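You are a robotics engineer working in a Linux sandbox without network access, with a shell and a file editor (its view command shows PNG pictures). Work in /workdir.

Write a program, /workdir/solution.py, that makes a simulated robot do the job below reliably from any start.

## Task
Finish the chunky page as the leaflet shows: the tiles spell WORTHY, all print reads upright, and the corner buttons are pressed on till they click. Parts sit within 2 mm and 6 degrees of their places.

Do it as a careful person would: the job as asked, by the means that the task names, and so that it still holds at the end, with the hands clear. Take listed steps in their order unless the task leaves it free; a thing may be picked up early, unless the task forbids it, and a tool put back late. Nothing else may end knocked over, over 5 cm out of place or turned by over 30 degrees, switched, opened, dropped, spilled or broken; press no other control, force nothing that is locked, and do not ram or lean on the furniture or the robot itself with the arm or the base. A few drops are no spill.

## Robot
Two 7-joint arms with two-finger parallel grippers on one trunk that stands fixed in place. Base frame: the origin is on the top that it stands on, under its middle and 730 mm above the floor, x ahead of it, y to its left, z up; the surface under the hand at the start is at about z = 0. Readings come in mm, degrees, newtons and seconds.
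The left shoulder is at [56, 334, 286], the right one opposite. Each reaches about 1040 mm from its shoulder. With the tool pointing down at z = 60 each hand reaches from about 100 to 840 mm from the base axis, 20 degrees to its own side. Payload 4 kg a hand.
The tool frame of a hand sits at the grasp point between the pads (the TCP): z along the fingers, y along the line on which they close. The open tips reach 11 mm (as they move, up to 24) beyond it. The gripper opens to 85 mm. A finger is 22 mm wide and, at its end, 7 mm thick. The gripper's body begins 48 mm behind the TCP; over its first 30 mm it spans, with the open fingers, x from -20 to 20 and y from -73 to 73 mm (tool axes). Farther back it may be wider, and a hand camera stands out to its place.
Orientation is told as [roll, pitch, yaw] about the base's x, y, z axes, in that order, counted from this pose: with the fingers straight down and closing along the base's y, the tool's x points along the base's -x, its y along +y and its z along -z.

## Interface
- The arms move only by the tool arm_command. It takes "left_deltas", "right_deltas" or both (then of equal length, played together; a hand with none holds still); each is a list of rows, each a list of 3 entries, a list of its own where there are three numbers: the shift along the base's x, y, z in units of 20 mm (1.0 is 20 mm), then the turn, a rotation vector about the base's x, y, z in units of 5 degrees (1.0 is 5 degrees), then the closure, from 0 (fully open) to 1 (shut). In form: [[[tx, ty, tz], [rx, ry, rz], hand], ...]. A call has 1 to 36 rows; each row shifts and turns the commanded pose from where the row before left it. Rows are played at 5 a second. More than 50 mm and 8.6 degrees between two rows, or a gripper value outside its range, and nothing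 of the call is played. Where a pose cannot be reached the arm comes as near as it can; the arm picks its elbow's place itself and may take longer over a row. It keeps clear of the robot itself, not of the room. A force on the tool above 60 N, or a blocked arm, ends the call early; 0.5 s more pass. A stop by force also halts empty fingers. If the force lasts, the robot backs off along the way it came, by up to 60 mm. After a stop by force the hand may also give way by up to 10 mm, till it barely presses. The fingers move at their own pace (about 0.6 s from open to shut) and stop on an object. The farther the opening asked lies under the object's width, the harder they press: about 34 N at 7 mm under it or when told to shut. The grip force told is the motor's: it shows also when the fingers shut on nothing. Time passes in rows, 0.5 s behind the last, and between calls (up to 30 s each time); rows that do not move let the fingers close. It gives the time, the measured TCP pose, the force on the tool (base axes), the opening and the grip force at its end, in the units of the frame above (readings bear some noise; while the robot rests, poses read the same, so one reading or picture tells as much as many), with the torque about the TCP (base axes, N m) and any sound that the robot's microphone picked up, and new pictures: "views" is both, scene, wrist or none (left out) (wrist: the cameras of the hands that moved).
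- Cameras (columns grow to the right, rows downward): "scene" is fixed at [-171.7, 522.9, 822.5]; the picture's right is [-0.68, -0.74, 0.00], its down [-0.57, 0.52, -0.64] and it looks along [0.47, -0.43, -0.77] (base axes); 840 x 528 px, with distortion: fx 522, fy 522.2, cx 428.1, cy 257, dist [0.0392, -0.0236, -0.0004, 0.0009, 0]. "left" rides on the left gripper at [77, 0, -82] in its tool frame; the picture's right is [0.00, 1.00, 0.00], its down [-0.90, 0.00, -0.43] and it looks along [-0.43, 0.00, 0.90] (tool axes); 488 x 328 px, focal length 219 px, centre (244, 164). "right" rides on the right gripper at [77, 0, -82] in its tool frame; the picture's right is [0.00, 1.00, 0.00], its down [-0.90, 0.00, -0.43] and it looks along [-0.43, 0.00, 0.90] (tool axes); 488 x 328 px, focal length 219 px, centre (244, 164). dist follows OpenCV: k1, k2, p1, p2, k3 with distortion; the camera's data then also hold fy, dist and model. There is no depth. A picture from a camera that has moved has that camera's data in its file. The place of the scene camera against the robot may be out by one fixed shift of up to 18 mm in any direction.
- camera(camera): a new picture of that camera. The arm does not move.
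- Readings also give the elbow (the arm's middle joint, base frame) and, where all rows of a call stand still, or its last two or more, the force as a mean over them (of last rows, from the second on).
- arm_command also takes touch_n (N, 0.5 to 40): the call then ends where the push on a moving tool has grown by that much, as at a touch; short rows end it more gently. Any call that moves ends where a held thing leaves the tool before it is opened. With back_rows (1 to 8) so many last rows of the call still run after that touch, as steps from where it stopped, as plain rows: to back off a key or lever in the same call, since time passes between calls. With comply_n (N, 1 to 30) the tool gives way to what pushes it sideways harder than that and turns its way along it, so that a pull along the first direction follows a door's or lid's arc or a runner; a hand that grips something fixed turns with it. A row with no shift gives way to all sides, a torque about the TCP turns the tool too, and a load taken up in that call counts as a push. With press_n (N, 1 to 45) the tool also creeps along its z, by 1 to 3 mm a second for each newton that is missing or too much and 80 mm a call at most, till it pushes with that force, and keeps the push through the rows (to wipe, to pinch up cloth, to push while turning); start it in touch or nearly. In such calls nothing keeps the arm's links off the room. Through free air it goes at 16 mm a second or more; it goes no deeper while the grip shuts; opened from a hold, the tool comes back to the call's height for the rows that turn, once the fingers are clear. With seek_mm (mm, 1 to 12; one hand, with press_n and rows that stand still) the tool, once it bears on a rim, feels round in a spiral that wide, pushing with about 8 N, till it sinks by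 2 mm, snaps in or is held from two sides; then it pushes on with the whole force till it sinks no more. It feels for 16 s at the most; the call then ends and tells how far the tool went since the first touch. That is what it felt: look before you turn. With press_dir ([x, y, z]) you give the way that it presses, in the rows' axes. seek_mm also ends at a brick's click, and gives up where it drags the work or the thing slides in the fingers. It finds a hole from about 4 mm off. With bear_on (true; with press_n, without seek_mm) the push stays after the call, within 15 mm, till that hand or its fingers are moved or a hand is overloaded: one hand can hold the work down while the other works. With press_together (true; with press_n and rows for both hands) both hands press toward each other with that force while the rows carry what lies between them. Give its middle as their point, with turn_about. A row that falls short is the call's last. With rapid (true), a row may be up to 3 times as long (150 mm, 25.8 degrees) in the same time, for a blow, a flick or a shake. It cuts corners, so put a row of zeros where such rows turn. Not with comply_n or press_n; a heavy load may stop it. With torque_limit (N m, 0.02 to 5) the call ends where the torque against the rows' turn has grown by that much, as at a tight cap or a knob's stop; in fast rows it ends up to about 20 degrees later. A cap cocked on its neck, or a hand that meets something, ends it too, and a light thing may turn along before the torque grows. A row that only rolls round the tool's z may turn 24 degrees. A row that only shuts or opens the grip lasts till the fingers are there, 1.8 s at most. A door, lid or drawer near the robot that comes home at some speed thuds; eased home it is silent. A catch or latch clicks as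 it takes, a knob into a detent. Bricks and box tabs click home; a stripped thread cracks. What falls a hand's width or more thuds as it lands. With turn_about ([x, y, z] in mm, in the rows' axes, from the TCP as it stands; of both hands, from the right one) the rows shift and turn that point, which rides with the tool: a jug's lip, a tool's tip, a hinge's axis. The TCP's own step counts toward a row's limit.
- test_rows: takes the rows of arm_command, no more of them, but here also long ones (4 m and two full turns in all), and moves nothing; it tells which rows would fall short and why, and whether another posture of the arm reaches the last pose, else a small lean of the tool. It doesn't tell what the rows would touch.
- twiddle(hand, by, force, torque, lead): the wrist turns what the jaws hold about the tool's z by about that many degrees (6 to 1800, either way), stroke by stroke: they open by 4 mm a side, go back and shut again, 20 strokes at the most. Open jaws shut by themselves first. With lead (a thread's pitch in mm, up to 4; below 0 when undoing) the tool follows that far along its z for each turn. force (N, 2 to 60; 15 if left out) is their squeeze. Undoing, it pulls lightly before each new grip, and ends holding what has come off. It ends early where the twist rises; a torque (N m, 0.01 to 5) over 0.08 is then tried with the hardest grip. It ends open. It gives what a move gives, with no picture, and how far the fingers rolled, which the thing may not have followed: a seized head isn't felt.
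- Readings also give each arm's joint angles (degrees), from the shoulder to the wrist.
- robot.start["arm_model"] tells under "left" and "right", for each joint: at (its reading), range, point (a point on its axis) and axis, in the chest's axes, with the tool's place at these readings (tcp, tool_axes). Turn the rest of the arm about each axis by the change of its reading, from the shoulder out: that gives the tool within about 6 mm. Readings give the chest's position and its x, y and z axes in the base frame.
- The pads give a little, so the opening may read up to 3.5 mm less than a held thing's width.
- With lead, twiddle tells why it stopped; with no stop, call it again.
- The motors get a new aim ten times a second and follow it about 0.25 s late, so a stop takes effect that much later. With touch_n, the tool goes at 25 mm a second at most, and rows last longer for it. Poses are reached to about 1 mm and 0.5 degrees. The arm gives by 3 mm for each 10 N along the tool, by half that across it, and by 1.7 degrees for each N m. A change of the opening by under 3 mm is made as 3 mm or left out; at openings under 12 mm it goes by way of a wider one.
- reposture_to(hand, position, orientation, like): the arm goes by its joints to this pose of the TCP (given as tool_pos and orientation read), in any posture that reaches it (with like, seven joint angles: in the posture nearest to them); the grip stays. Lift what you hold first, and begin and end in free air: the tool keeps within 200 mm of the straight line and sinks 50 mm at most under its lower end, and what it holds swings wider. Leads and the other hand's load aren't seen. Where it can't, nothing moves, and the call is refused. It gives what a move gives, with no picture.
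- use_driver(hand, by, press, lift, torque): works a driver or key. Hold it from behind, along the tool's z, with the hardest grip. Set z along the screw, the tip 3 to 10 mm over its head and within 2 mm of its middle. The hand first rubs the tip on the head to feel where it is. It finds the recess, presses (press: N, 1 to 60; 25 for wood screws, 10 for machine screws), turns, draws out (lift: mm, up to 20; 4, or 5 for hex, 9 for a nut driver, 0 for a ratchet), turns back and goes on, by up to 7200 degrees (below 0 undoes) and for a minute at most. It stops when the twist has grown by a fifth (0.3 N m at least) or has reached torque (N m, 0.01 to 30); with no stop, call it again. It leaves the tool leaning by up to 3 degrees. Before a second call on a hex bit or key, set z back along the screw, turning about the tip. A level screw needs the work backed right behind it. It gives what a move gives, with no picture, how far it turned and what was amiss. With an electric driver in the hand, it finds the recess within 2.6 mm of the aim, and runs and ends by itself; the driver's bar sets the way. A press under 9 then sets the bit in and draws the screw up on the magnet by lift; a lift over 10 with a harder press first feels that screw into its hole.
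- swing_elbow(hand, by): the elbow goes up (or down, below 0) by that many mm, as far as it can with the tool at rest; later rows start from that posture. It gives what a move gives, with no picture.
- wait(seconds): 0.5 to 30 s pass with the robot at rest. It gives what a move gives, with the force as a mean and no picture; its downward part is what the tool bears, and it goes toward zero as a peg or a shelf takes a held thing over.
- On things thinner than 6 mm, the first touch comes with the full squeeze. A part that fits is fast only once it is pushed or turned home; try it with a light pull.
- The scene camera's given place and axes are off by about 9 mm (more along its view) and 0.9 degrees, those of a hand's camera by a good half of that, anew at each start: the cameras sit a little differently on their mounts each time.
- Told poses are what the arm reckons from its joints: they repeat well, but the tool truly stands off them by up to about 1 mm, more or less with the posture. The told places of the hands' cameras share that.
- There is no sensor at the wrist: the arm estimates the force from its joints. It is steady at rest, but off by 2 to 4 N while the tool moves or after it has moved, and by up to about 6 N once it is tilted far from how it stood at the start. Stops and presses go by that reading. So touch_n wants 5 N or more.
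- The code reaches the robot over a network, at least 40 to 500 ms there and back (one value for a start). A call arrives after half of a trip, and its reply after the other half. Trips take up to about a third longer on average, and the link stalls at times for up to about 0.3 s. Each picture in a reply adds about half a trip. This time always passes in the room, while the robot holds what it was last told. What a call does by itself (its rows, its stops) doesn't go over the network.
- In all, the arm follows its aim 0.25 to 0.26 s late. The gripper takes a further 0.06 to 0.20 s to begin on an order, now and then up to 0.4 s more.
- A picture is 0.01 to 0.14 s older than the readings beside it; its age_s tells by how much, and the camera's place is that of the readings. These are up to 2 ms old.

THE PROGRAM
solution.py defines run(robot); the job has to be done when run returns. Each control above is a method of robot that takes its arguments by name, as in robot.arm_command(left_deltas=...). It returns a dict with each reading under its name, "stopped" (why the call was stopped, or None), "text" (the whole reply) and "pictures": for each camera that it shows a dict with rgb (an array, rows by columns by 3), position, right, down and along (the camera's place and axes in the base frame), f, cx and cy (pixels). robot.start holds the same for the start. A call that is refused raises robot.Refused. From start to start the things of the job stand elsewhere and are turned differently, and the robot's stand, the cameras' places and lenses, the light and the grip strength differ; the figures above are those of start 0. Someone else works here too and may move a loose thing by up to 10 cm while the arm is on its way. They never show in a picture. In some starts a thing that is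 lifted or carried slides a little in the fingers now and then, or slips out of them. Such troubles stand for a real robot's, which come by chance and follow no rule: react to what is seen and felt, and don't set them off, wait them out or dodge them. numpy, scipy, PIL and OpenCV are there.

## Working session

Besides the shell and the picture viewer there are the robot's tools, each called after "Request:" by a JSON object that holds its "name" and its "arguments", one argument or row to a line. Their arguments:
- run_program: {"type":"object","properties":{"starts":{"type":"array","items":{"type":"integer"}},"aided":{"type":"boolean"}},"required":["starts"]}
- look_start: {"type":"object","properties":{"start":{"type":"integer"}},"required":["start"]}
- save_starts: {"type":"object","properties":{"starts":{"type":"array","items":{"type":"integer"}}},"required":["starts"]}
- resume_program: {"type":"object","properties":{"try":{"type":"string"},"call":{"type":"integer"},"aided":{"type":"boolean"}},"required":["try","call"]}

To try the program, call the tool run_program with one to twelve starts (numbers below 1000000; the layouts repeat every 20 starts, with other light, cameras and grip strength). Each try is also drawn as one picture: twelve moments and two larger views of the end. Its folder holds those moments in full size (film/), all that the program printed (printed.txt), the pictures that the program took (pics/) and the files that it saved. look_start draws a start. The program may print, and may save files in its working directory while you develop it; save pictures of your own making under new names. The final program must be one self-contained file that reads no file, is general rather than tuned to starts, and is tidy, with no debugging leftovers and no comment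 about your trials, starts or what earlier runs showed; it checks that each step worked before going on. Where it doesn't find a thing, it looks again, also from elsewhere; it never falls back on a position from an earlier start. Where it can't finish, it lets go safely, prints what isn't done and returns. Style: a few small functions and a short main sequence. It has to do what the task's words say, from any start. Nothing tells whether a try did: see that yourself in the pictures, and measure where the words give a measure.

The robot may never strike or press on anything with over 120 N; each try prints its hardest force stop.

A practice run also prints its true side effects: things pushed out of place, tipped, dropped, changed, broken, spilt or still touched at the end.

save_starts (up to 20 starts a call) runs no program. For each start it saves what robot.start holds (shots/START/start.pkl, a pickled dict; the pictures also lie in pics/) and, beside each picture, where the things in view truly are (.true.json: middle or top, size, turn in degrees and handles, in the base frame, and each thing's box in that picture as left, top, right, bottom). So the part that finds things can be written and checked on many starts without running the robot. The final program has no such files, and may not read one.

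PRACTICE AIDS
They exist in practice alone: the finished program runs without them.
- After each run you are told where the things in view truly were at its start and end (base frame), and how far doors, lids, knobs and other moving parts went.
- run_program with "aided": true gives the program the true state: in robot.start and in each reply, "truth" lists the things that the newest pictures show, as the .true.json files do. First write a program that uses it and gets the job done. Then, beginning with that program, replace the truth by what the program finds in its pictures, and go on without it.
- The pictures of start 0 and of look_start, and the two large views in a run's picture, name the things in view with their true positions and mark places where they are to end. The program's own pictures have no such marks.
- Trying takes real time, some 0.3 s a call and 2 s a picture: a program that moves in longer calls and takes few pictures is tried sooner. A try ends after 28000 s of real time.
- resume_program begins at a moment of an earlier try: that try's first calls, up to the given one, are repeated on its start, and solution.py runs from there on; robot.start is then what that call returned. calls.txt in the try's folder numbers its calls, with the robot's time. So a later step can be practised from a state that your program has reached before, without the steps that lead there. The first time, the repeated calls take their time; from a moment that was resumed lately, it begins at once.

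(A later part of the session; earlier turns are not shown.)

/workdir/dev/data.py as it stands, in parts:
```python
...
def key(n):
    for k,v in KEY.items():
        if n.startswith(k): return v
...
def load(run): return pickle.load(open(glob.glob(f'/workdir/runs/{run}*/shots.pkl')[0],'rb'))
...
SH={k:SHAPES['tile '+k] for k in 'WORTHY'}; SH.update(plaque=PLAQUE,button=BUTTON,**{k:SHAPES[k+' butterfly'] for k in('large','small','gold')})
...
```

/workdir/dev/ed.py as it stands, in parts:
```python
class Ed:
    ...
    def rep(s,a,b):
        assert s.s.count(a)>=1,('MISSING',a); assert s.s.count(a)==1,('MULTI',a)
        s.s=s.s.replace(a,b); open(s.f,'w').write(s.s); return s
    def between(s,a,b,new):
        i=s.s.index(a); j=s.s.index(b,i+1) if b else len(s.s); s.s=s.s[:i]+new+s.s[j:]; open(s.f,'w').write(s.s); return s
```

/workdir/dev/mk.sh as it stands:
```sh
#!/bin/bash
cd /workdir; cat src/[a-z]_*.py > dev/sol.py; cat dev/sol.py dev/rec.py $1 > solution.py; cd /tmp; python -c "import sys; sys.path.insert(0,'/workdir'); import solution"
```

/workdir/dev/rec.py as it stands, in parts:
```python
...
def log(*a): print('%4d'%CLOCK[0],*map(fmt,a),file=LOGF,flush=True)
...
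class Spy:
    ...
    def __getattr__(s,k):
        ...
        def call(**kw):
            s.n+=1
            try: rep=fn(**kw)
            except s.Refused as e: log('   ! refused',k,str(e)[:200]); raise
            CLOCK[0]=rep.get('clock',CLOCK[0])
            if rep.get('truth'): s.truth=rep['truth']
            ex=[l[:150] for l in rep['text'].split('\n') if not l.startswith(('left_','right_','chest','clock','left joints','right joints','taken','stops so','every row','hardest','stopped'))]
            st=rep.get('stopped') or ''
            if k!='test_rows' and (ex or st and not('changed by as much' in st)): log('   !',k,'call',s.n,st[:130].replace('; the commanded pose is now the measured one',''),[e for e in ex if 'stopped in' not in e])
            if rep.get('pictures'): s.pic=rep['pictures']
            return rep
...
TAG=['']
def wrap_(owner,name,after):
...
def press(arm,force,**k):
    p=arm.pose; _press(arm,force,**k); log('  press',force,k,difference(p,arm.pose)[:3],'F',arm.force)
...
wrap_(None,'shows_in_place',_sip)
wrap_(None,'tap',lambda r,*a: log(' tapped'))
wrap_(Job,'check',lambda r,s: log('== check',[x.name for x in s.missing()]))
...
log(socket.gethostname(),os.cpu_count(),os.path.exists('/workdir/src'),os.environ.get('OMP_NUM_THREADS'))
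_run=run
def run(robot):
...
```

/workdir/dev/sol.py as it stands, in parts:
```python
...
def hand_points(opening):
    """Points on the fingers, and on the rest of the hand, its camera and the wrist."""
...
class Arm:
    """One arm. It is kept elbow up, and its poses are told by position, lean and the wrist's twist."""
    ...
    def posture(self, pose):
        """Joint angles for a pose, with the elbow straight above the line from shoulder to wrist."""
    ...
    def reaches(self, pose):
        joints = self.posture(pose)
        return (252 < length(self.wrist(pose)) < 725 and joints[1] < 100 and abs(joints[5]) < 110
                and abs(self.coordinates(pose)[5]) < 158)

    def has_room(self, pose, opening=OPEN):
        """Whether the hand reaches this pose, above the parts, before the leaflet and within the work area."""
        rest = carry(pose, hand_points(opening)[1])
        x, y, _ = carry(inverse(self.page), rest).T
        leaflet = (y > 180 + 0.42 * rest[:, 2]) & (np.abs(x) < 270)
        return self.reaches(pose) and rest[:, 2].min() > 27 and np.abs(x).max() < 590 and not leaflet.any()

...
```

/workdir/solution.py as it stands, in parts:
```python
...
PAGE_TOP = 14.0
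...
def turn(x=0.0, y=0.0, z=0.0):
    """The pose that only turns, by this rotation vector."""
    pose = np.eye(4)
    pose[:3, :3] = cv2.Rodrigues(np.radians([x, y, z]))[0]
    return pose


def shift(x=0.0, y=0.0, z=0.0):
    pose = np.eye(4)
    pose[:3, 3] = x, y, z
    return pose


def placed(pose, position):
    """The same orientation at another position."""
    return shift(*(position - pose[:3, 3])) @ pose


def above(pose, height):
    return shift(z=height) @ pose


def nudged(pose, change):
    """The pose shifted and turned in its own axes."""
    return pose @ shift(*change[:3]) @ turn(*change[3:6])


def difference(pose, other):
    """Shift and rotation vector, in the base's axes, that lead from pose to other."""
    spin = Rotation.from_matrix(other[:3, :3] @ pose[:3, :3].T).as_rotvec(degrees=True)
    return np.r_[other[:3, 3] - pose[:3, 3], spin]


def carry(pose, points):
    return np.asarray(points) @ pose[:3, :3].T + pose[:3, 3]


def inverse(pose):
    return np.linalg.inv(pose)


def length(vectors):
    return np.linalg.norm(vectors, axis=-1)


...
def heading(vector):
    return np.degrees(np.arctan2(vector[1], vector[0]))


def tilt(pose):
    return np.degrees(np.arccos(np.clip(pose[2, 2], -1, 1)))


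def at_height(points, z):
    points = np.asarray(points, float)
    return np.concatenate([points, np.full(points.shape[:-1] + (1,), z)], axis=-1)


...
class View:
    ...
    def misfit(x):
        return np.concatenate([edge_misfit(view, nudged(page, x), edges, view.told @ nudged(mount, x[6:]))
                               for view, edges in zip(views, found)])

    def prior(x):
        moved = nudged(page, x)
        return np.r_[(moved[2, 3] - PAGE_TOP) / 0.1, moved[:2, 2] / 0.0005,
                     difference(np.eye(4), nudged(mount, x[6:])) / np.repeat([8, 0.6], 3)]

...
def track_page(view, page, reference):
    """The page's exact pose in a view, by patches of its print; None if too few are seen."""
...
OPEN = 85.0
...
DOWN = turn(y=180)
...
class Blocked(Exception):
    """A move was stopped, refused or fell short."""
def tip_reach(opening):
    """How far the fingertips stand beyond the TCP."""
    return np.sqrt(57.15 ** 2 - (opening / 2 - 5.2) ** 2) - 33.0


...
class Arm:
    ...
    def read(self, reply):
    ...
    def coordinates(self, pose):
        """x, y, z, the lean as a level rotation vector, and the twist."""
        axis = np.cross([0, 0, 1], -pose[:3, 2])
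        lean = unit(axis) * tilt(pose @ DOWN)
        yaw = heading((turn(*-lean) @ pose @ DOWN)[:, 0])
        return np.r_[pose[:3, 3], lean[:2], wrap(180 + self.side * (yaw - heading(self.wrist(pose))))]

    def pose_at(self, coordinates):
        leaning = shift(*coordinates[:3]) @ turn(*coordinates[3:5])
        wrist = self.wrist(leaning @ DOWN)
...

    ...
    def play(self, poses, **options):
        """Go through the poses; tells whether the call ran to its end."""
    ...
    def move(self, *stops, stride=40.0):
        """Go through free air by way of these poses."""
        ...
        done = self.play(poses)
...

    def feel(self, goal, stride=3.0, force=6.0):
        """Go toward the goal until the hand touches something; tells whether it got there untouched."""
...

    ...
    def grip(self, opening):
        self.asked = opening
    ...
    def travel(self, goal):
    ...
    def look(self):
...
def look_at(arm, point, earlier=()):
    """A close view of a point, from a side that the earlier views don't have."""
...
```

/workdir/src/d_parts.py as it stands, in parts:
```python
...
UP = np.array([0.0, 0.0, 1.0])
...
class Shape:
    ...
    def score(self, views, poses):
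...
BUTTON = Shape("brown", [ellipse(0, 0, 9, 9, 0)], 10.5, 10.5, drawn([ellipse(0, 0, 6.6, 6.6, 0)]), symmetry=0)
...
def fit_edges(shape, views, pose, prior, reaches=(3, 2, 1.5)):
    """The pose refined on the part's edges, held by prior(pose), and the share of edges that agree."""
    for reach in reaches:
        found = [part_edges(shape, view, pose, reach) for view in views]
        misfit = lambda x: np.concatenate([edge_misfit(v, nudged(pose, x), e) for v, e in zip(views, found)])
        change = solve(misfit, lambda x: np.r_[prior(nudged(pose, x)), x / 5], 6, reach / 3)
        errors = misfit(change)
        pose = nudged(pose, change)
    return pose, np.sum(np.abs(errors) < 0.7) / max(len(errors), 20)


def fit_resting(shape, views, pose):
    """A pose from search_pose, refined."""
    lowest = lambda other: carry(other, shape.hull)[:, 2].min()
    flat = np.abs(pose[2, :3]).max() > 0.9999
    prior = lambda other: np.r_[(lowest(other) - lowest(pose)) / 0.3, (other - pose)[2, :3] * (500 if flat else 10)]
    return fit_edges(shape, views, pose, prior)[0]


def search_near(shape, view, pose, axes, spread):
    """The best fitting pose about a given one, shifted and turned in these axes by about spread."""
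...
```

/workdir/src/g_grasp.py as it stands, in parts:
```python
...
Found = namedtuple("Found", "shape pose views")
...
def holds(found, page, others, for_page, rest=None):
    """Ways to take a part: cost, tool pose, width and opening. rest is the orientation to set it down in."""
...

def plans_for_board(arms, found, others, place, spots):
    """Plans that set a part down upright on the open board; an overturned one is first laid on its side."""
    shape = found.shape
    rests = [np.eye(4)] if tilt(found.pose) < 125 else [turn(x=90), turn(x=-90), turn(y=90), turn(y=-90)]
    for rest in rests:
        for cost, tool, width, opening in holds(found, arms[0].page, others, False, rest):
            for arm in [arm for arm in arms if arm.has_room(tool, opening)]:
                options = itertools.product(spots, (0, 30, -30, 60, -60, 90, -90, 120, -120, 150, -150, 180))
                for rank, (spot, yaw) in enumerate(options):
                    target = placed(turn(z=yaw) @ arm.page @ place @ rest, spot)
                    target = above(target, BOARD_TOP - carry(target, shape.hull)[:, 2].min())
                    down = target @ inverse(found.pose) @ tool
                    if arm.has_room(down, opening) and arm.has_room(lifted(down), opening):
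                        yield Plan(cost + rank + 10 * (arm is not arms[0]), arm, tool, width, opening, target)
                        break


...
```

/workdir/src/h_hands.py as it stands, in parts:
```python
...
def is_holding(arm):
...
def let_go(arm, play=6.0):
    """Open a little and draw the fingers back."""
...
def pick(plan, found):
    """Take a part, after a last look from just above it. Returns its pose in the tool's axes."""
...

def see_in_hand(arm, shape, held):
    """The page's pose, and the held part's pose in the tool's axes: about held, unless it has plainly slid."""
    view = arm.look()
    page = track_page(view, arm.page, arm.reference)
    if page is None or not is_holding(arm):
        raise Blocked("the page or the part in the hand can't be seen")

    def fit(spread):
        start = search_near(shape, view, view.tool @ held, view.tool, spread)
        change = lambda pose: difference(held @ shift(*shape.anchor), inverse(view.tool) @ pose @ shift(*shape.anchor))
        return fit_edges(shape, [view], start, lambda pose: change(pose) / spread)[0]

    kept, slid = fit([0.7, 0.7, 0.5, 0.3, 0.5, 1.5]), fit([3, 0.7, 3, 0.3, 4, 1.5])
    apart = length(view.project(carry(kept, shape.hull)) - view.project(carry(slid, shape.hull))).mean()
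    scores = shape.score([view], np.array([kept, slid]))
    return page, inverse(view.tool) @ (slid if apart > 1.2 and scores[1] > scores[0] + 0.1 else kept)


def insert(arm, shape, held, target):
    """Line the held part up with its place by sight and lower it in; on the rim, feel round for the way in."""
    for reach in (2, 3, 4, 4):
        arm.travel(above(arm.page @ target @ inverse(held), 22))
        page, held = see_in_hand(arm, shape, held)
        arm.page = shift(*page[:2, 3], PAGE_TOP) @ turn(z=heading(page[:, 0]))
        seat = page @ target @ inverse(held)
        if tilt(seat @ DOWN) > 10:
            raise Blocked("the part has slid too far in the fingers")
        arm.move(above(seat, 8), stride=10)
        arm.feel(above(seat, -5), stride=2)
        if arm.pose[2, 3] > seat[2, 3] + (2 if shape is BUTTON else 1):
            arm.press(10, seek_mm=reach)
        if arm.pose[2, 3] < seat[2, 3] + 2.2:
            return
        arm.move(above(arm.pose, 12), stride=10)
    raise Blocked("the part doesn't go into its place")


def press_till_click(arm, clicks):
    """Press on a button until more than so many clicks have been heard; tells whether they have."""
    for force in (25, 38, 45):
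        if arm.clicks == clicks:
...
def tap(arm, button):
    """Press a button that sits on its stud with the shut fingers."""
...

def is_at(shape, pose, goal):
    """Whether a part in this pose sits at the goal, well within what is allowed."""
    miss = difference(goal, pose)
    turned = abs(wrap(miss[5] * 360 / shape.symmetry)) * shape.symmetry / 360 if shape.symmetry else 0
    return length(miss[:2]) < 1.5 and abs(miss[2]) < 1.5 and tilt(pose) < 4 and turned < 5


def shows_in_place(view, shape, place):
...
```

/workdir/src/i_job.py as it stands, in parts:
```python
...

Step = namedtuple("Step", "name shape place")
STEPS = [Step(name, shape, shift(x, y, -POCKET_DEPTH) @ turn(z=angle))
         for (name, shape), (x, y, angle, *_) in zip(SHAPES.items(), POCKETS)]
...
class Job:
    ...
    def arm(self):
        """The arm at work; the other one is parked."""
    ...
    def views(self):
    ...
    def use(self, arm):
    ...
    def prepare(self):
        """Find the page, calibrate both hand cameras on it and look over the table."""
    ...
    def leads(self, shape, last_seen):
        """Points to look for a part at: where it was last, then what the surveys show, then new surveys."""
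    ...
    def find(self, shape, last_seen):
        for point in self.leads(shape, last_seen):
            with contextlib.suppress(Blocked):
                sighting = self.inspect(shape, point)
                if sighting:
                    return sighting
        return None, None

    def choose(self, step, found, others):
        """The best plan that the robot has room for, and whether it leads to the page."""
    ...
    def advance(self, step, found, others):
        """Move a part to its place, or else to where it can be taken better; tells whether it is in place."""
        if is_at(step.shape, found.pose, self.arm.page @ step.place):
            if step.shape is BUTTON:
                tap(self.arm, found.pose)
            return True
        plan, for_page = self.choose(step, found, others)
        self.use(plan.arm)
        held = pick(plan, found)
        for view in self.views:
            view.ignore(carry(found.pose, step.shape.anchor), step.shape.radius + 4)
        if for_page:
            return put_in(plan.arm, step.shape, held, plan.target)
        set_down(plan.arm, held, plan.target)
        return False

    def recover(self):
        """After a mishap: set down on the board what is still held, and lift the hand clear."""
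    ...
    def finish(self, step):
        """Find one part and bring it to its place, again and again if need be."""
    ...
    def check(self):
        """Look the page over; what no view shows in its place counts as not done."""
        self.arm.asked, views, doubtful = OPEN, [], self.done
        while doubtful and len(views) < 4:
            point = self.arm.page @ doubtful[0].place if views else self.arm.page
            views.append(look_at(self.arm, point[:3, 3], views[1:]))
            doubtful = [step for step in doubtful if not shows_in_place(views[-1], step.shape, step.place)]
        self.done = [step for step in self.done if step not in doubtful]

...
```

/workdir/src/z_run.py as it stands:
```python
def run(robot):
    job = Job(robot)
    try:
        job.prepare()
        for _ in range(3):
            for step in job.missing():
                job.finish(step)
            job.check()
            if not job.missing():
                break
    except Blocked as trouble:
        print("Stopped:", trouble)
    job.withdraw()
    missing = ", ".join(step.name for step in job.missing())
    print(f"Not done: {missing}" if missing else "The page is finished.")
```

```bash
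cd /workdir; grep -B3 -A1 "BLOCKED" runs/012_start9/log.txt | grep -v "^--\|feel free\|! arm" | cut -c1-190 | sed 's/; the commanded pose is now the measured one//' | head -30; cd dev; python - <<'EOF'
from data import *
D=load('012_start9'); S=D['shots']
for i in (17,57,58):
    print(i,S[i]['tag'],[(t['name'],t['centre'],t['tilt']) for t in S[i]['truth'] if key(t['name']) and t.get('tilt',0)>5])
EOF
grep -n "reposture\|arm_command" ../runs/012_start9/calls.txt | awk '$2>195 && $2<225' | tr '\n' ';'
```

```text
 215  grip 15.00 21.90 22.90
 234   BLOCKED stopped in row 8 (left hand): the held thing left the tool in ['set_down', 'travel', 'move'] shot 15
 274  inspect tile W [317 276] left shot 19 ([341, 227, 22, -104, 180], [1.43, 1.41, 1.38], [])
 819  grip 15.00 21.90 23.20
 828   BLOCKED stopped in row 6 (left hand): the held thing left the tool in ['insert', 'travel', 'move'] shot 56
 869  inspect tile Y [405 278] left shot 60 ([404, 352, 18, 106, 90], [0.89, 1.51, 0.99], [])
17 inspect [('pink letter tile', [342.0, 228.0, 15.0], 180)]
57 inspect [('blue letter tile', [399.0, 358.0, 18.0], 90)]
58 inspect [('blue letter tile', [399.0, 358.0, 18.0], 90)]
81:81 205.2 s reposture_to;82:82 207.3 s arm_command;83:83 208.5 s arm_command;85:85 210.5 s arm_command;86:86 212.7 s arm_command;87:87 215.0 s arm_command;88:88 216.3 s arm_command;89:89 218.1 s arm_command;
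```

```bash
cd /workdir/dev && python - <<'EOF'
from ed import Ed
h=Ed('h_hands.py')
h.between("def see_in_hand","def is_at",'''def see_in_hand(arm, shape, held):
    """The page's pose, and the held part's pose in the tool's axes: about held, unless it has slid or swung."""
    view = arm.look()
    page = track_page(view, arm.page, arm.reference)
    if page is None or not is_holding(arm):
        raise Blocked("the page or the part in the hand can't be seen")
    change = lambda pose: difference(held @ shift(*shape.anchor), inverse(view.tool) @ pose @ shift(*shape.anchor))
    fits = []
    for along, down, swing, handicap in ((0.7, 0.5, 0.5, 0), (0.3, 4, 0.5, 0.08), (1.5, 4, 6, 0.25)):
        spread = [along, 0.7, down, 0.3, swing, 1.5]
        start = search_near(shape, view, view.tool @ held, view.tool, spread)
        pose = fit_edges(shape, [view], start, lambda pose: change(pose) / spread)
        fits.append((shape.score([view], pose[None])[0] - handicap, inverse(view.tool) @ pose))
    return page, max(fits, key=lambda fit: fit[0])[1]


def insert(arm, shape, held, target):
    """Line the held part up with its place by sight and lower it in; on the rim, feel round for the way in."""
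    clicks = arm.clicks
    for reach in (2, 3, 4):
        arm.travel(above(arm.page @ target @ inverse(held), 22))
        page, held = see_in_hand(arm, shape, held)
        arm.page = shift(*page[:2, 3], PAGE_TOP) @ turn(z=heading(page[:, 0]))
        seat = page @ target @ inverse(held)
        if tilt(seat @ DOWN) > 10:
            raise Blocked("the part has swung too far in the fingers")
        arm.move(above(seat, 10), stride=10)
        arm.feel(above(seat, -5), stride=2)
        gap = lambda: arm.pose[2, 3] - seat[2, 3]
        first_gap = gap()
        if first_gap > 7:
            raise Blocked("something is in the way of the part")
        if first_gap > (1.8 if shape is BUTTON else 1):
            arm.press(10, seek_mm=reach)
        if arm.clicks > clicks or gap() < max(1.8, first_gap - 2.5):
            return
        arm.move(above(arm.pose, 12), stride=10)
    raise Blocked("the part doesn't go into its place")


def press_on(arm, place):
    """Press the button on this stud with the shut fingers; tells whether one is there and now fast."""
    top, clicks = carry(arm.page @ place, [0, 0, BUTTON.height + tip_reach(0)]), arm.clicks
    arm.grip(0.0)
    arm.travel(arm.pose_at(np.r_[top + 16 * UP, 0, 0, np.clip(arm.coordinates(arm.pose)[5], -150, 150)]))
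    bare = arm.feel(above(arm.pose, -21), stride=2) or arm.pose[2, 3] < top[2] - 2.5
    if not bare and 3 < arm.pose[2, 3] - top[2] < 6:
        arm.press(10, seek_mm=3)
    level = not bare and arm.pose[2, 3] < top[2] + 3
    for force in (30, 45, 45):
        if level and arm.clicks == clicks:
            arm.press(force)
    arm.move(above(arm.pose, 35), stride=20)
    if arm.clicks > clicks:
        return True
    arm.asked = OPEN
    return level and shows_in_place(look_at(arm, carry(arm.page, place[:3, 3])), BUTTON, place)


def put_in(arm, shape, held, target):
    """Put the held part into its place, a button till it clicks, and let go; tells whether it is there."""
    clicks = arm.clicks
    insert(arm, shape, held, target)
    if shape is BUTTON and arm.clicks == clicks:
        arm.press(22)
    let_go(arm, 5)
    if shape is BUTTON:
        return arm.clicks > clicks or press_on(arm, target)
    return shows_in_place(arm.look(), shape, target)


''')
d=Ed('d_parts.py')
d.rep('''"""The pose refined on the part's edges, held by prior(pose), and the share of edges that agree."""''','''"""The pose refined on the part's edges, held by prior(pose)."""''')
d.rep('''        errors = misfit(change)
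        pose = nudged(pose, change)
    return pose, np.sum(np.abs(errors) < 0.7) / max(len(errors), 20)
''','''        pose = nudged(pose, change)
    return pose
''')
d.rep("    return fit_edges(shape, views, pose, prior)[0]\n","    return fit_edges(shape, views, pose, prior)\n")
j=Ed('i_job.py')
j.rep('''            if step.shape is BUTTON:
                tap(self.arm, found.pose)
            return True
''','''            return step.shape is not BUTTON or press_on(self.arm, step.place)
''')
j.rep('''        self.arm.asked, views, doubtful = OPEN, [], self.done
''','''        self.arm.asked, views, doubtful = OPEN, [], [step for step in self.done if step.shape is not BUTTON]
''')
j.rep('''        """Look the page over; what no view shows in its place counts as not done."""''','''        """Look the page over; an unfastened part that no view shows in its place counts as not done."""''')
j.rep('''        for point in self.leads(shape, last_seen):
''','''        for point in self.leads(shape, last_seen):
            if self.arm.reply["clock"] > TIME_LIMIT:
                raise TimeoutError("the time is up")
''')
j.rep("Step = namedtuple(","TIME_LIMIT = 4000.0\nStep = namedtuple(")
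Ed('z_run.py').rep("    except Blocked as trouble:","    except (Blocked, TimeoutError) as trouble:")
g=Ed('g_grasp.py')
g.rep('''    rests = [np.eye(4)] if tilt(found.pose) < 125 else [turn(x=90), turn(x=-90), turn(y=90), turn(y=-90)]
    for rest in rests:
''','''    for rest in next_rests(found):
''')
g.rep("def plans_for_board(",'''def next_rests(found):
    """Orientations to set a part down in: upright, or on its side if it lies overturned."""
    return [np.eye(4)] if tilt(found.pose) < 125 else [turn(x=90), turn(x=-90), turn(y=90), turn(y=-90)]


def plans_for_board(''')
g.rep('''"""Plans that set a part down upright on the open board; an overturned one is first laid on its side."""''','''"""Plans that set a part down on the open board, from where it can be taken better."""''')
s=open('rec.py').read()
s=s.replace("wrap_(None,'tap',lambda r,*a: log(' tapped'))","wrap_(None,'press_on',lambda r,*a: log(' tapped',r))\nTIME_LIMIT=2600")
open('rec.py','w').write(s)
EOF
cat > topple.py <<'EOF'

# ---- experiment: overturn parts and look at them
def truth_of(spy,name):
    return [t for t in spy.truth if t['name'].startswith(name)]
def _run(robot):
    global next_rests,plans_for_page
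    job=Job(robot); job.prepare(); plans_for_page=lambda *a:[]
    for k,name in((7,'large'),(8,'small'),(9,'gold'),(6,'verse'),(10,'corner')):
        step=STEPS[k]
        try:
            found,others=job.find(step.shape,None)
            next_rests=lambda f:[turn(x=118),turn(x=-118),turn(y=118),turn(y=-118)]
            plan,_=job.choose(step,found,others); job.use(plan.arm); arm=plan.arm
            held=pick(plan,found)
            arm.travel(above(plan.target@inverse(held),14)); arm.grip(OPEN); let_go(arm)
            point=plan.target[:3,3]; views=[look_at(arm,at_height(point[:2],15))]
            t=min(truth_of(robot,name),key=lambda t:length(t['centre']-point)); log('TOPPLED',t); views=[]
            TAG[0]='look '+name
            for _ in range(3): views.append(look_at(arm,np.array(t['centre']),views))
            TAG[0]=''; job.close_views=(job.close_views+views)[-6:]
            if k==10: job.finish(step)
        except Exception as e:
            log('fail',name,repr(e)); job.recover()
EOF
sed -i 's/^_run=run$/_run=run\n_nr=next_rests; _pp=plans_for_page/' rec.py
sed -i 's/            if k==10: job.finish(step)/            if k==10: next_rests,plans_for_page=_nr,_pp; job.finish(step)/' topple.py
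./mk.sh dev/topple.py; cat >> ../solution.py <<'EOF'
TIME_LIMIT=1100
EOF
OMP_NUM_THREADS=1 python - <<'EOF'
from data import *
page=shift(335,80,14)@turn(z=-90)
for n in('large','small','gold','plaque','button'):
    f=Found(SH[n],shift(400,-100,8),[])
    print(n,[[round(h[0]) for h in holds(f,page,[],False,r)] for r in(turn(x=118),turn(y=118))])
EOF
```

```text
large [[43, 55, 55, 45, 55, 55, 43, 43, 55, 55, 45, 55, 55, 43], [40, 84, 94, 95, 93, 79, 40, 84, 94, 95, 93, 79]]
small [[52, 46, 45, 41, 45, 46, 52, 52, 46, 45, 41, 45, 46, 52], [40, 78, 89, 88, 68, 83, 40, 78, 89, 88, 68, 83]]
gold [[43, 50, 49, 43, 49, 50, 43, 43, 50, 49, 43, 49, 50, 43], [40, 80, 85, 74, 80, 82, 40, 80, 85, 74, 80, 82]]
plaque [[36, 36], [36, 36]]
button [[79, 79], [79, 79]]
```

Request:
{"name": "run_program", "arguments": {
  "starts": [19,26,49],
  "aided": true
}}

```text
start 19: the program ran to its end; ended at 282 s after 120 calls; force stops 0; side effects: none; picture: runs/013_start19/film.png
truly, at the start (base frame, mm): pink letter tile middle [291.0, 184.0, 15.0], turned -13.0 degrees; orange letter tile middle [486.0, 76.0, 15.0], turned -160.0 degrees; yellow letter tile middle [333.0, 398.0, 15.0], turned -85.0 degrees; green letter tile middle [209.0, 318.0, 15.0], turned -103.0 degrees; blue letter tile middle [462.0, 328.0, 15.0], turned 178.0 degrees; verse plaque middle [358.0, 321.0, 15.0], turned -90.0 degrees; large chunky butterfly middle [382.0, -115.0, 16.0], turned 47.0 degrees; small chunky butterfly middle [403.0, -226.0, 16.0], turned -108.0 degrees; gold chunky butterfly middle [450.0, -364.0, 16.0], turned 147.0 degrees; corner button middle [481.0, 11.0, 13.0], turned 178.0 degrees; corner button middle [390.0, -338.0, 13.0], turned 163.0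 degrees; corner button middle [273.0, -245.0, 13.0], turned -17.0 degrees; corner button middle [242.0, -325.0, 13.0], turned 81.0 degrees; page leaflet middle [631.0, 75.0, 133.0], turned -89.0 degrees; chunky page middle [335.0, 30.0, 14.0], turned -90.0 degrees; blue project board middle [355.0, 30.0, 8.0], turned -90.0 degrees
truly, at the end (base frame, mm): pink letter tile middle [291.0, 184.0, 15.0], turned -13.0 degrees; orange letter tile middle [486.0, 76.0, 15.0], turned -160.0 degrees; yellow letter tile middle [333.0, 398.0, 15.0], turned -85.0 degrees; green letter tile middle [209.0, 318.0, 15.0], turned -103.0 degrees; blue letter tile middle [462.0, 328.0, 15.0], turned 178.0 degrees; verse plaque middle [358.0, 321.0, 15.0], turned -90.0 degrees; large chunky butterfly middle [382.0, -115.0, 16.0], turned 47.0 degrees; small chunky butterfly middle [403.0, -226.0, 16.0], turned -108.0 degrees; gold chunky butterfly middle [450.0, -364.0, 16.0], turned 147.0 degrees; corner button middle [481.0, 11.0, 13.0], turned 178.0 degrees; corner button middle [390.0, -338.0, 13.0], turned 163.0 degrees; corner button middle [273.0, -245.0, 13.0], turned -17.0 degrees; corner button middle [242.0, -325.0, 13.0], turned 81.0 degrees; red ribbon reel middle [250.0, -470.0, 9.0], turned -90.0 degrees; blue ribbon reel middle [345.0, -465.0, 9.0], turned -90.0 degrees; chunky page middle [335.0, 30.0, 14.0], turned -90.0 degrees

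start 26: the program ran to its end; ended at 304 s after 138 calls; force stops 0; side effects: none; picture: runs/013_start26/film.png
truly, at the start (base frame, mm): pink letter tile middle [286.0, 401.0, 15.0], turned -95.0 degrees; orange letter tile middle [480.0, 255.0, 15.0], turned 25.0 degrees; yellow letter tile middle [396.0, 572.0, 15.0], turned 144.0 degrees; green letter tile middle [196.0, 376.0, 15.0], turned 38.0 degrees; teal letter tile middle [104.0, 506.0, 7.0], turned 56.0 degrees; blue letter tile middle [389.0, 522.0, 15.0], turned 178.0 degrees; verse plaque middle [500.0, 489.0, 15.0], turned -150.0 degrees; large chunky butterfly middle [471.0, -28.0, 16.0], turned -50.0 degrees; small chunky butterfly middle [502.0, -152.0, 16.0], turned 40.0 degrees; gold chunky butterfly middle [479.0, -217.0, 16.0], turned -179.0 degrees; corner button middle [466.0, 77.0, 13.0], turned -101.0 degrees; corner button middle [332.0, -167.0, 13.0], turned 179.0 degrees; corner button middle [262.0, -195.0, 13.0], turned -46.0 degrees; corner button middle [262.0, 64.0, 13.0], turned 43.0 degrees; chunky page middle [335.0, 180.0, 14.0], turned -90.0 degrees; blue project board middle [355.0, 180.0, 8.0], turned -90.0 degrees
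truly, at the end (base frame, mm): pink letter tile middle [286.0, 401.0, 15.0], turned -95.0 degrees; orange letter tile middle [480.0, 255.0, 15.0], turned 25.0 degrees; yellow letter tile middle [396.0, 572.0, 15.0], turned 144.0 degrees; green letter tile middle [196.0, 376.0, 15.0], turned 38.0 degrees; teal letter tile middle [104.0, 506.0, 7.0], turned 56.0 degrees; blue letter tile middle [389.0, 522.0, 15.0], turned 178.0 degrees; verse plaque middle [500.0, 489.0, 15.0], turned -150.0 degrees; large chunky butterfly middle [471.0, -28.0, 16.0], turned -50.0 degrees; small chunky butterfly middle [502.0, -152.0, 16.0], turned 40.0 degrees; gold chunky butterfly middle [479.0, -217.0, 16.0], turned -179.0 degrees; corner button middle [466.0, 77.0, 13.0], turned -101.0 degrees; corner button middle [262.0, 64.0, 13.0], turned 43.0 degrees; chunky page middle [335.0, 180.0, 14.0], turned -90.0 degrees; blue project board middle [355.0, 180.0, 8.0], turned -90.0 degrees; shut green tin middle [357.0, 675.0, 11.0], turned -85.0 degrees; page leaflet middle [632.0, 157.0, 133.0], turned -91.0 degrees

start 49: the program ran to its end; ended at 295 s after 134 calls; force stops 0; side effects: none; picture: runs/013_start49/film.png
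truly, at the start (base frame, mm): pink letter tile middle [285.0, 419.0, 15.0], turned 69.0 degrees; orange letter tile middle [472.0, 125.0, 15.0], turned -96.0 degrees; yellow letter tile middle [410.0, 382.0, 15.0], turned 128.0 degrees; green letter tile middle [304.0, 518.0, 15.0], turned -167.0 degrees; teal letter tile middle [245.0, 546.0, 7.0], turned -35.0 degrees; blue letter tile middle [417.0, 484.0, 15.0], turned -81.0 degrees; verse plaque middle [507.0, 406.0, 15.0], turned 54.0 degrees; large chunky butterfly middle [487.0, -20.0, 16.0], turned 161.0 degrees; small chunky butterfly middle [498.0, -252.0, 16.0], turned 152.0 degrees; gold chunky butterfly middle [311.0, -245.0, 16.0], turned -136.0 degrees; corner button middle [378.0, -1.0, 13.0], turned 59.0 degrees; corner button middle [383.0, -197.0, 13.0], turned 38.0 degrees; corner button middle [213.0, -227.0, 13.0], turned 171.0 degrees; corner button middle [244.0, -14.0, 13.0], turned -46.0 degrees; chunky page middle [335.0, 130.0, 14.0], turned -90.0 degrees; blue project board middle [355.0, 130.0, 8.0], turned -90.0 degrees
truly, at the end (base frame, mm): pink letter tile middle [285.0, 419.0, 15.0], turned 69.0 degrees; orange letter tile middle [472.0, 125.0, 15.0], turned -96.0 degrees; yellow letter tile middle [410.0, 382.0, 15.0], turned 128.0 degrees; green letter tile middle [304.0, 518.0, 15.0], turned -167.0 degrees; teal letter tile middle [245.0, 546.0, 7.0], turned -35.0 degrees; blue letter tile middle [417.0, 484.0, 15.0], turned -81.0 degrees; verse plaque middle [507.0, 406.0, 15.0], turned 54.0 degrees; large chunky butterfly middle [487.0, -20.0, 16.0], turned 161.0 degrees; small chunky butterfly middle [498.0, -252.0, 16.0], turned 152.0 degrees; gold chunky butterfly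 middle [311.0, -245.0, 16.0], turned -136.0 degrees; corner button middle [378.0, -1.0, 13.0], turned 59.0 degrees; corner button middle [383.0, -197.0, 13.0], turned 38.0 degrees; corner button middle [213.0, -227.0, 13.0], turned 171.0 degrees; corner button middle [244.0, -14.0, 13.0], turned -46.0 degrees; red ribbon reel middle [250.0, -370.0, 9.0], turned -90.0 degrees; blue ribbon reel middle [345.0, -365.0, 9.0], turned -90.0 degrees
```

```bash
cd /workdir; tail -22 runs/013_start19/log.txt | cut -c1-170; cd dev;  OMP_NUM_THREADS=1 python - <<'EOF'
from data import *
D=load('013_start19')
from types import SimpleNamespace as N
page=D['arms']['right']['page']
a=Arm.__new__(Arm); a.side=1; a.shoulder=np.array([56,-334,286.]); a.page=page
f=Found(SH['large'],shift(382,-115,8)@turn(z=47),[])
for r in(turn(x=118),turn(y=118)):
  for h in holds(f,page,[],False,r):
    t=h[1]; print(round(h[0]),round(tilt(t@DOWN)),a.has_room(t,h[3]),a.reaches(t),a.posture(t).round(),carry(t,hand_points(h[3])[1])[:,2].min().round(), carry(r@inverse(f.pose)@t,hand_points(h[3])[1])[:,2].min().round()-carry(r,f.shape.hull)[:,2].min().round()+8)
EOF
```

```text
   0 vm 2 True 1
  52 calib right 3 [336, 30, 14, -89, 0] [2.63 0.06 -8.07 -0.17 0.32 -0.97]
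  84 survey right 4 ()
 128 calib left 3 [336, 30, 14, -88, 0] [-2.04 0.75 15.10 0.09 0.08 -1.34]
 160 survey left 4 ()
 172  inspect large butterfly [384 -116] right shot 14 ([383, -116, 8, 48, 0], [1.88], [])
 172   BLOCKED no way to take the part in ['run', '_run', 'choose'] shot 14
 172 fail large Blocked('no way to take the part')
 193  inspect small butterfly [403 -226] right shot 15 ([401, -226, 8, -108, 0], [2.03], [])
 193   BLOCKED no way to take the part in ['run', '_run', 'choose'] shot 15
 193 fail small Blocked('no way to take the part')
 225  inspect gold butterfly [452 -363] right shot 17 ([450, -363, 8, 148, 0], [2.13, 2.35], ['button'])
 225   BLOCKED no way to take the part in ['run', '_run', 'choose'] shot 17
 225 fail gold Blocked('no way to take the part')
 254  inspect plaque [360 321] left shot 18 ([358, 320, 8, -88, 0], [2.21], [])
 254   BLOCKED no way to take the part in ['run', '_run', 'choose'] shot 18
 254 fail verse Blocked('no way to take the part')
 276  inspect button [273 -247] right shot 19 ([273, -245, 8, 112, 0], [1.87], [])
 276   BLOCKED no way to take the part in ['run', '_run', 'choose'] shot 19
 276 fail corner Blocked('no way to take the part')
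 282 rss 394
43 60 True True [  67.   65.    0.   89.   41.   79. -161.] 39.0 -14.0
55 60 True True [  70.   63.    0.   94.   45.   75. -162.] 39.0 -5.0
55 60 True True [  73.   62.    0.  100.   50.   71. -165.] 39.0 -2.0
45 60 True True [  75.   61.    0.  107.   56.   66. -168.] 39.0 -1.0
55 60 True True [  78.   60.    0.  113.   64.   63. -173.] 39.0 -2.0
55 60 True True [  79.   60.    0.  120.   72.   60. -179.] 39.0 -5.0
43 60 True True [ 80.  60.   0. 127.  84.  59. 172.] 39.0 -14.0
43 60 False True [67. 65.  0. 89. 41. 79. 19.] -21.0 23.0
55 60 False True [70. 63.  0. 94. 45. 75. 18.] -21.0 39.0
55 60 False True [ 73.  62.   0. 100.  50.  71.  15.] -21.0 49.0
45 60 False True [ 75.  61.   0. 107.  56.  66.  12.] -21.0 57.0
55 60 False True [ 78.  60.   0. 113.  64.  63.   7.] -21.0 49.0
55 60 False True [ 79.  60.   0. 120.  72.  60.   1.] -21.0 39.0
43 60 False True [ 80.  60.   0. 127.  84.  59.  -8.] -21.0 23.0
40 60 False False [   5.   86.    0.  160.   39. -113. -139.] -19.0 54.0
84 60 False False [  -5.   78.    0.  155.   48.  -94. -136.] -20.0 49.0
94 60 False False [ -12.   66.    0.  144.   67.  -68. -148.] -20.0 28.0
95 60 False False [  56.   90.    0.  161.  -32. -122.  -36.] 40.0 -12.0
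93 60 False False [  39.   94.    0.  163.   -9. -136.  -10.] 40.0 -12.0
79 60 False False [  21.   92.    0.  162.   21. -131.   24.] 40.0 -9.0
40 60 False False [   5.   86.    0.  160.   39. -113.   41.] 40.0 -4.0
84 60 False False [ -5.  78.   0. 155.  48. -94.  44.] 40.0 -2.0
94 60 False False [-12.  66.   0. 144.  67. -68.  32.] 40.0 -9.0
95 60 False False [  56.   90.    0.  161.  -32. -122.  144.] -20.0 25.0
93 60 False False [  39.   94.    0.  163.   -9. -136.  170.] -20.0 32.0
79 60 False False [  21.   92.    0.  162.   21. -131. -156.] -20.0 42.0
```

```bash
cd /workdir/dev && python - <<'EOF'
s=open('topple.py').read()
s=s.replace("[turn(x=118),turn(x=-118),turn(y=118),turn(y=-118)]","[turn(x=90),turn(x=-90),turn(y=90),turn(y=-90)]")
s=s.replace("            arm.travel(above(plan.target@inverse(held),14)); arm.grip(OPEN); let_go(arm)\n","""            goal=above(plan.target@inverse(held),40); arm.travel(goal)
            end=max((goal@shift(z=24)@turn(y=a)@shift(z=-24) for a in(33,-33)),key=lambda p:tilt(p@DOWN))
            end=above(end,20-carry(end,hand_points(OPEN)[1])[:,2].min()); log('drop from',carry(end@held,step.shape.hull)[:,2].min(),tilt(end@held))
            arm.play([goal@shift(z=24)@turn(y=0)@shift(z=-24)]+[shift(*difference(goal,end)[:3]*q)@placed(turn(*difference(goal,end)[3:]*q)@goal,goal[:3,3]) for q in np.linspace(.1,1,10)])
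            arm.grip(OPEN); arm.move(above(arm.pose,50))
""")
open('topple.py','w').write(s)
EOF
./mk.sh dev/topple.py; echo "TIME_LIMIT=1100" >> ../solution.py
```

```text
(no output)
```

Request:
{"name": "run_program", "arguments": {
  "starts": [19,26],
  "aided": true
}}

```text
start 19: the program ran to its end; ended at 483 s after 211 calls; force stops 0; side effects: pressed on wallx- with the arm or base; picture: runs/014_start19/film.png
truly, at the start (base frame, mm): pink letter tile middle [291.0, 184.0, 15.0], turned -13.0 degrees; orange letter tile middle [486.0, 76.0, 15.0], turned -160.0 degrees; yellow letter tile middle [333.0, 398.0, 15.0], turned -85.0 degrees; green letter tile middle [209.0, 318.0, 15.0], turned -103.0 degrees; blue letter tile middle [462.0, 328.0, 15.0], turned 178.0 degrees; verse plaque middle [358.0, 321.0, 15.0], turned -90.0 degrees; large chunky butterfly middle [382.0, -115.0, 16.0], turned 47.0 degrees; small chunky butterfly middle [403.0, -226.0, 16.0], turned -108.0 degrees; gold chunky butterfly middle [450.0, -364.0, 16.0], turned 147.0 degrees; corner button middle [481.0, 11.0, 13.0], turned 178.0 degrees; corner button middle [390.0, -338.0, 13.0], turned 163.0 degrees; corner button middle [273.0, -245.0, 13.0], turned -17.0 degrees; corner button middle [242.0, -325.0, 13.0], turned 81.0 degrees; page leaflet middle [631.0, 75.0, 133.0], turned -89.0 degrees; chunky page middle [335.0, 30.0, 14.0], turned -90.0 degrees; blue project board middle [355.0, 30.0, 8.0], turned -90.0 degrees
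truly, at the end (base frame, mm): pink letter tile middle [291.0, 184.0, 15.0], turned -13.0 degrees; orange letter tile middle [486.0, 76.0, 15.0], turned -160.0 degrees; yellow letter tile middle [333.0, 398.0, 15.0], turned -85.0 degrees; green letter tile middle [209.0, 318.0, 15.0], turned -103.0 degrees; blue letter tile middle [462.0, 328.0, 15.0], turned 178.0 degrees; verse plaque middle [358.0, 321.0, 15.0], turned -90.0 degrees; large chunky butterfly middle [271.0, -84.0, 16.0], turned 129.0 degrees; small chunky butterfly middle [343.0, -134.0, 17.0], turned -23.0 degrees; gold chunky butterfly middle [349.0, -115.0, 18.0], turned -28.0 degrees; corner button middle [481.0, 11.0, 13.0], turned 178.0 degrees; corner button middle [266.0, -121.0, 13.0], turned -29.0 degrees; corner button middle [273.0, -245.0, 13.0], turned -17.0 degrees; corner button middle [242.0, -325.0, 13.0], turned 81.0 degrees; chunky page middle [335.0, 30.0, 14.0], turned -90.0 degrees; blue project board middle [355.0, 30.0, 8.0], turned -90.0 degrees; shut green tin middle [357.0, 525.0, 11.0], turned -85.0 degrees

start 26: the program ran to its end; ended at 970 s after 487 calls; force stops 0; side effects: pressed on wallx- with the arm or base; picture: runs/014_start26/film.png
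truly, at the start (base frame, mm): pink letter tile middle [286.0, 401.0, 15.0], turned -95.0 degrees; orange letter tile middle [480.0, 255.0, 15.0], turned 25.0 degrees; yellow letter tile middle [396.0, 572.0, 15.0], turned 144.0 degrees; green letter tile middle [196.0, 376.0, 15.0], turned 38.0 degrees; teal letter tile middle [104.0, 506.0, 7.0], turned 56.0 degrees; blue letter tile middle [389.0, 522.0, 15.0], turned 178.0 degrees; verse plaque middle [500.0, 489.0, 15.0], turned -150.0 degrees; large chunky butterfly middle [471.0, -28.0, 16.0], turned -50.0 degrees; small chunky butterfly middle [502.0, -152.0, 16.0], turned 40.0 degrees; gold chunky butterfly middle [479.0, -217.0, 16.0], turned -179.0 degrees; corner button middle [466.0, 77.0, 13.0], turned -101.0 degrees; corner button middle [332.0, -167.0, 13.0], turned 179.0 degrees; corner button middle [262.0, -195.0, 13.0], turned -46.0 degrees; corner button middle [262.0, 64.0, 13.0], turned 43.0 degrees; chunky page middle [335.0, 180.0, 14.0], turned -90.0 degrees; blue project board middle [355.0, 180.0, 8.0], turned -90.0 degrees
truly, at the end (base frame, mm): pink letter tile middle [286.0, 401.0, 15.0], turned -95.0 degrees; orange letter tile middle [480.0, 255.0, 15.0], turned 25.0 degrees; yellow letter tile middle [396.0, 572.0, 15.0], turned 144.0 degrees; green letter tile middle [196.0, 376.0, 15.0], turned 38.0 degrees; teal letter tile middle [104.0, 506.0, 7.0], turned 56.0 degrees; blue letter tile middle [389.0, 522.0, 15.0], turned 178.0 degrees; verse plaque middle [500.0, 489.0, 15.0], turned -150.0 degrees; large chunky butterfly middle [335.0, 35.0, 16.0], turned -30.0 degrees; small chunky butterfly middle [502.0, -152.0, 16.0], turned 40.0 degrees; gold chunky butterfly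 middle [384.0, 35.0, 16.0], turned -36.0 degrees; corner button middle [466.0, 77.0, 13.0], turned -101.0 degrees; corner button middle [332.0, -167.0, 13.0], turned 179.0 degrees; corner button middle [262.0, -195.0, 13.0], turned -46.0 degrees; corner button middle [270.0, 39.0, 13.0], turned -127.0 degrees; chunky page middle [335.0, 180.0, 14.0], turned -90.0 degrees; blue project board middle [355.0, 180.0, 8.0], turned -90.0 degrees
```

```bash
cd /workdir; for s in 19 26; do grep -v "feel\|grip\|calib\|survey\|hand shot" runs/014_start$s/log.txt | head -34 | cut -c1-200 | sed 's/; the commanded pose is now the measured one//'; done
```

```text
   0 vm 2 True 1
 173  inspect large butterfly [384 -115] right shot 14 ([383, -116, 8, 49, 0], [1.89], [])
 173  plan board right cost 26.69 w 38.54 50.54 lean 30 ([294, -121, 35, 51, 90], 60)
 210 drop from 59.70 123.02
 221 TOPPLED {'name': 'large chunky butterfly', 'centre': [271.0, -84.0, 16.0], 'size': [53.0, 38.0, 15.0], 'yaw': 129.0, 'tilt': 180, 'foot_top_z': [8.0, 23.0]}
 261  inspect small butterfly [404 -225] right shot 20 ([402, -227, 8, -106, 0], [2.11], [])
 261  plan board right cost 27.60 w 28.55 40.55 lean 30 ([344, -145, 28, -99, 90], 60)
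 285    ! arm_command call 130 stopped in row 13 (right hand): the arm was blocked (upper arm on something outside) ['the right upper arm leant on something, up to 151 N']
 285   BLOCKED stopped in row 13 (right hand): the arm was blocked (upper arm on something outside) in ['_run', 'travel', 'move'] shot 21
 285 fail small Blocked('stopped in row 13 (right hand): the arm was blocked (upper arm on something outside)')
 325  inspect gold butterfly [455 -362] right shot 23 ([450, -363, 8, 149, 0], [2.33, 2.13], ['button'])
 325  plan board right cost 26.62 w 32.83 44.83 lean 30 ([344, -145, 31, -129, 90], 60)
 353    ! arm_command call 159 stopped in row 16 (right hand): the arm was blocked (upper arm on something outside) ['the right upper arm leant on something, up to 197 N']
 353   BLOCKED stopped in row 16 (right hand): the arm was blocked (upper arm on something outside) in ['_run', 'travel', 'move'] shot 24
 353 fail gold Blocked('stopped in row 16 (right hand): the arm was blocked (upper arm on something outside)')
 393  inspect plaque [359 321] left shot 25 ([358, 320, 8, -89, 0], [2.22], [])
 393  plan board left cost 24.00 w 72.00 84.00 lean 30 ([363, 181, 35, 51, 90], 60)
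 408   BLOCKED the part is no longer where it was seen in ['run', '_run', 'pick'] shot 26
 408 fail verse Blocked('the part is no longer where it was seen')
 438  inspect button [389 -340] right shot 27 ([389, -338, 8, 167, 0], [1.55], [])
 438  plan board right cost 37.78 w 18.07 30.07 lean 30 ([344, -145, 17, -129, 90], 60)
 469    ! arm_command call 203 stopped in row 14 (right hand): the arm was blocked (upper arm on something outside) ['the right upper arm leant on something, up to 62 N']
 469   BLOCKED stopped in row 14 (right hand): the arm was blocked (upper arm on something outside) in ['_run', 'travel', 'move'] shot 28
 469 fail corner Blocked('stopped in row 14 (right hand): the arm was blocked (upper arm on something outside)')
 482 rss 403
   0 vm 2 True 1
 167  inspect large butterfly [471 -29] right shot 14 ([470, -28, 8, -50, 0], [1.88], [])
 167  plan board right cost 26.70 w 38.54 50.54 lean 30 ([367, 31, 35, -42, 90], 60)
 195    ! arm_command call 90 stopped in row 18 (right hand): the arm was blocked (upper arm on something outside) ['the right upper arm leant on something, up to 49 N']
 195   BLOCKED stopped in row 18 (right hand): the arm was blocked (upper arm on something outside) in ['_run', 'travel', 'move'] shot 15
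 195 fail large Blocked('stopped in row 18 (right hand): the arm was blocked (upper arm on something outside)')
 244  inspect small butterfly [469 -26] right shot 19 ([503, -153, 8, 40, 0], [2.21, 1.6, 1.95], [])
 244  plan board right cost 26.59 w 28.55 40.55 lean 30 ([392, 31, 28, -42, 90], 60)
 251    ! arm_command call 120 stopped in row 9 (right hand): the arm was blocked (upper arm on something outside) ['the right upper arm leant on something, up to 79 N']
 251   BLOCKED stopped in row 9 (right hand): the arm was blocked (upper arm on something outside) in ['pick', 'travel', 'move'] shot 19
 251 fail small Blocked('stopped in row 9 (right hand): the arm was blocked (upper arm on something outside)')
 274  inspect gold butterfly [480 -215] right shot 21 ([480, -216, 8, -179, 0], [2.28, 2.26], [])
 274  plan board right cost 26.64 w 32.83 44.83 lean 30 ([392, 31, 31, -42, 90], 60)
 298    ! arm_command call 144 stopped in row 14 (right hand): the arm was blocked (upper arm on something outside) ['the right upper arm leant on something, up to 210 N']
 298   BLOCKED stopped in row 14 (right hand): the arm was blocked (upper arm on something outside) in ['_run', 'travel', 'move'] shot 22
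 298 fail gold Blocked('stopped in row 14 (right hand): the arm was blocked (upper arm on something outside)')
 299    ! arm_command call 145  ['the right upper arm leant on something, up to 27 N']
 350  inspect plaque [500 490] left shot 24 ([500, 489, 8, -150, 0], [2.15, 2.24], [])
 350  plan board left cost 26.99 w 54.00 66.00 lean 30 ([365, 331, 44, -34, 90], 60)
 364   BLOCKED the part is no longer where it was seen in ['run', '_run', 'pick'] shot 25
 364 fail verse Blocked('the part is no longer where it was seen')
 385  inspect button [263 64] right shot 26 ([262, 64, 8, 84, 0], [1.73], [])
 385  plan board right cost 38.03 w 18.07 30.07 lean 30 ([317, 30, 17, -90, 90], 60)
 423 drop from 72.41 123.00
 424    ! arm_command call 193  ["right hand out of reach, approached as far as the arm can: row 2 (row 2: the arm would meet the robot's body; short by 1.0 mm and 3.0 degrees)"]
 431 TOPPLED {'name': 'corner button', 'centre': [276.0, 37.0, 13.0], 'size': [18.0, 18.0, 10.0], 'yaw': -80.0, 'tilt': 180, 'foot_top_z': [8.0, 19.0]}
 492  inspect button [263 64] right shot 34 ([272, 37, 16, -4, 90], [1.26, 1.56, 1.46], ['button'])
 492  plan board right cost 66.32 w 17.62 29.62 lean 30 ([392, 31, 8, -90, 0], 60)
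 507   BLOCKED the fingers didn't close on the part in ['advance', 'pick', 'close_on'] shot 35
 540  inspect button [283 37] right shot 38 None
 583  inspect button [263 64] right shot 41 ([280, 36, 16, 160, 90], [1.55, 1.26, 1.46], [])
 583  plan board right cost 46.23 w 18.07 30.07 lean 60 ([342, 30, 8, -90, 0], 30)
 610   BLOCKED the fingers didn't close on the part in ['advance', 'pick', 'close_on'] shot 42
 642  inspect button [272 38] right shot 45 None
```

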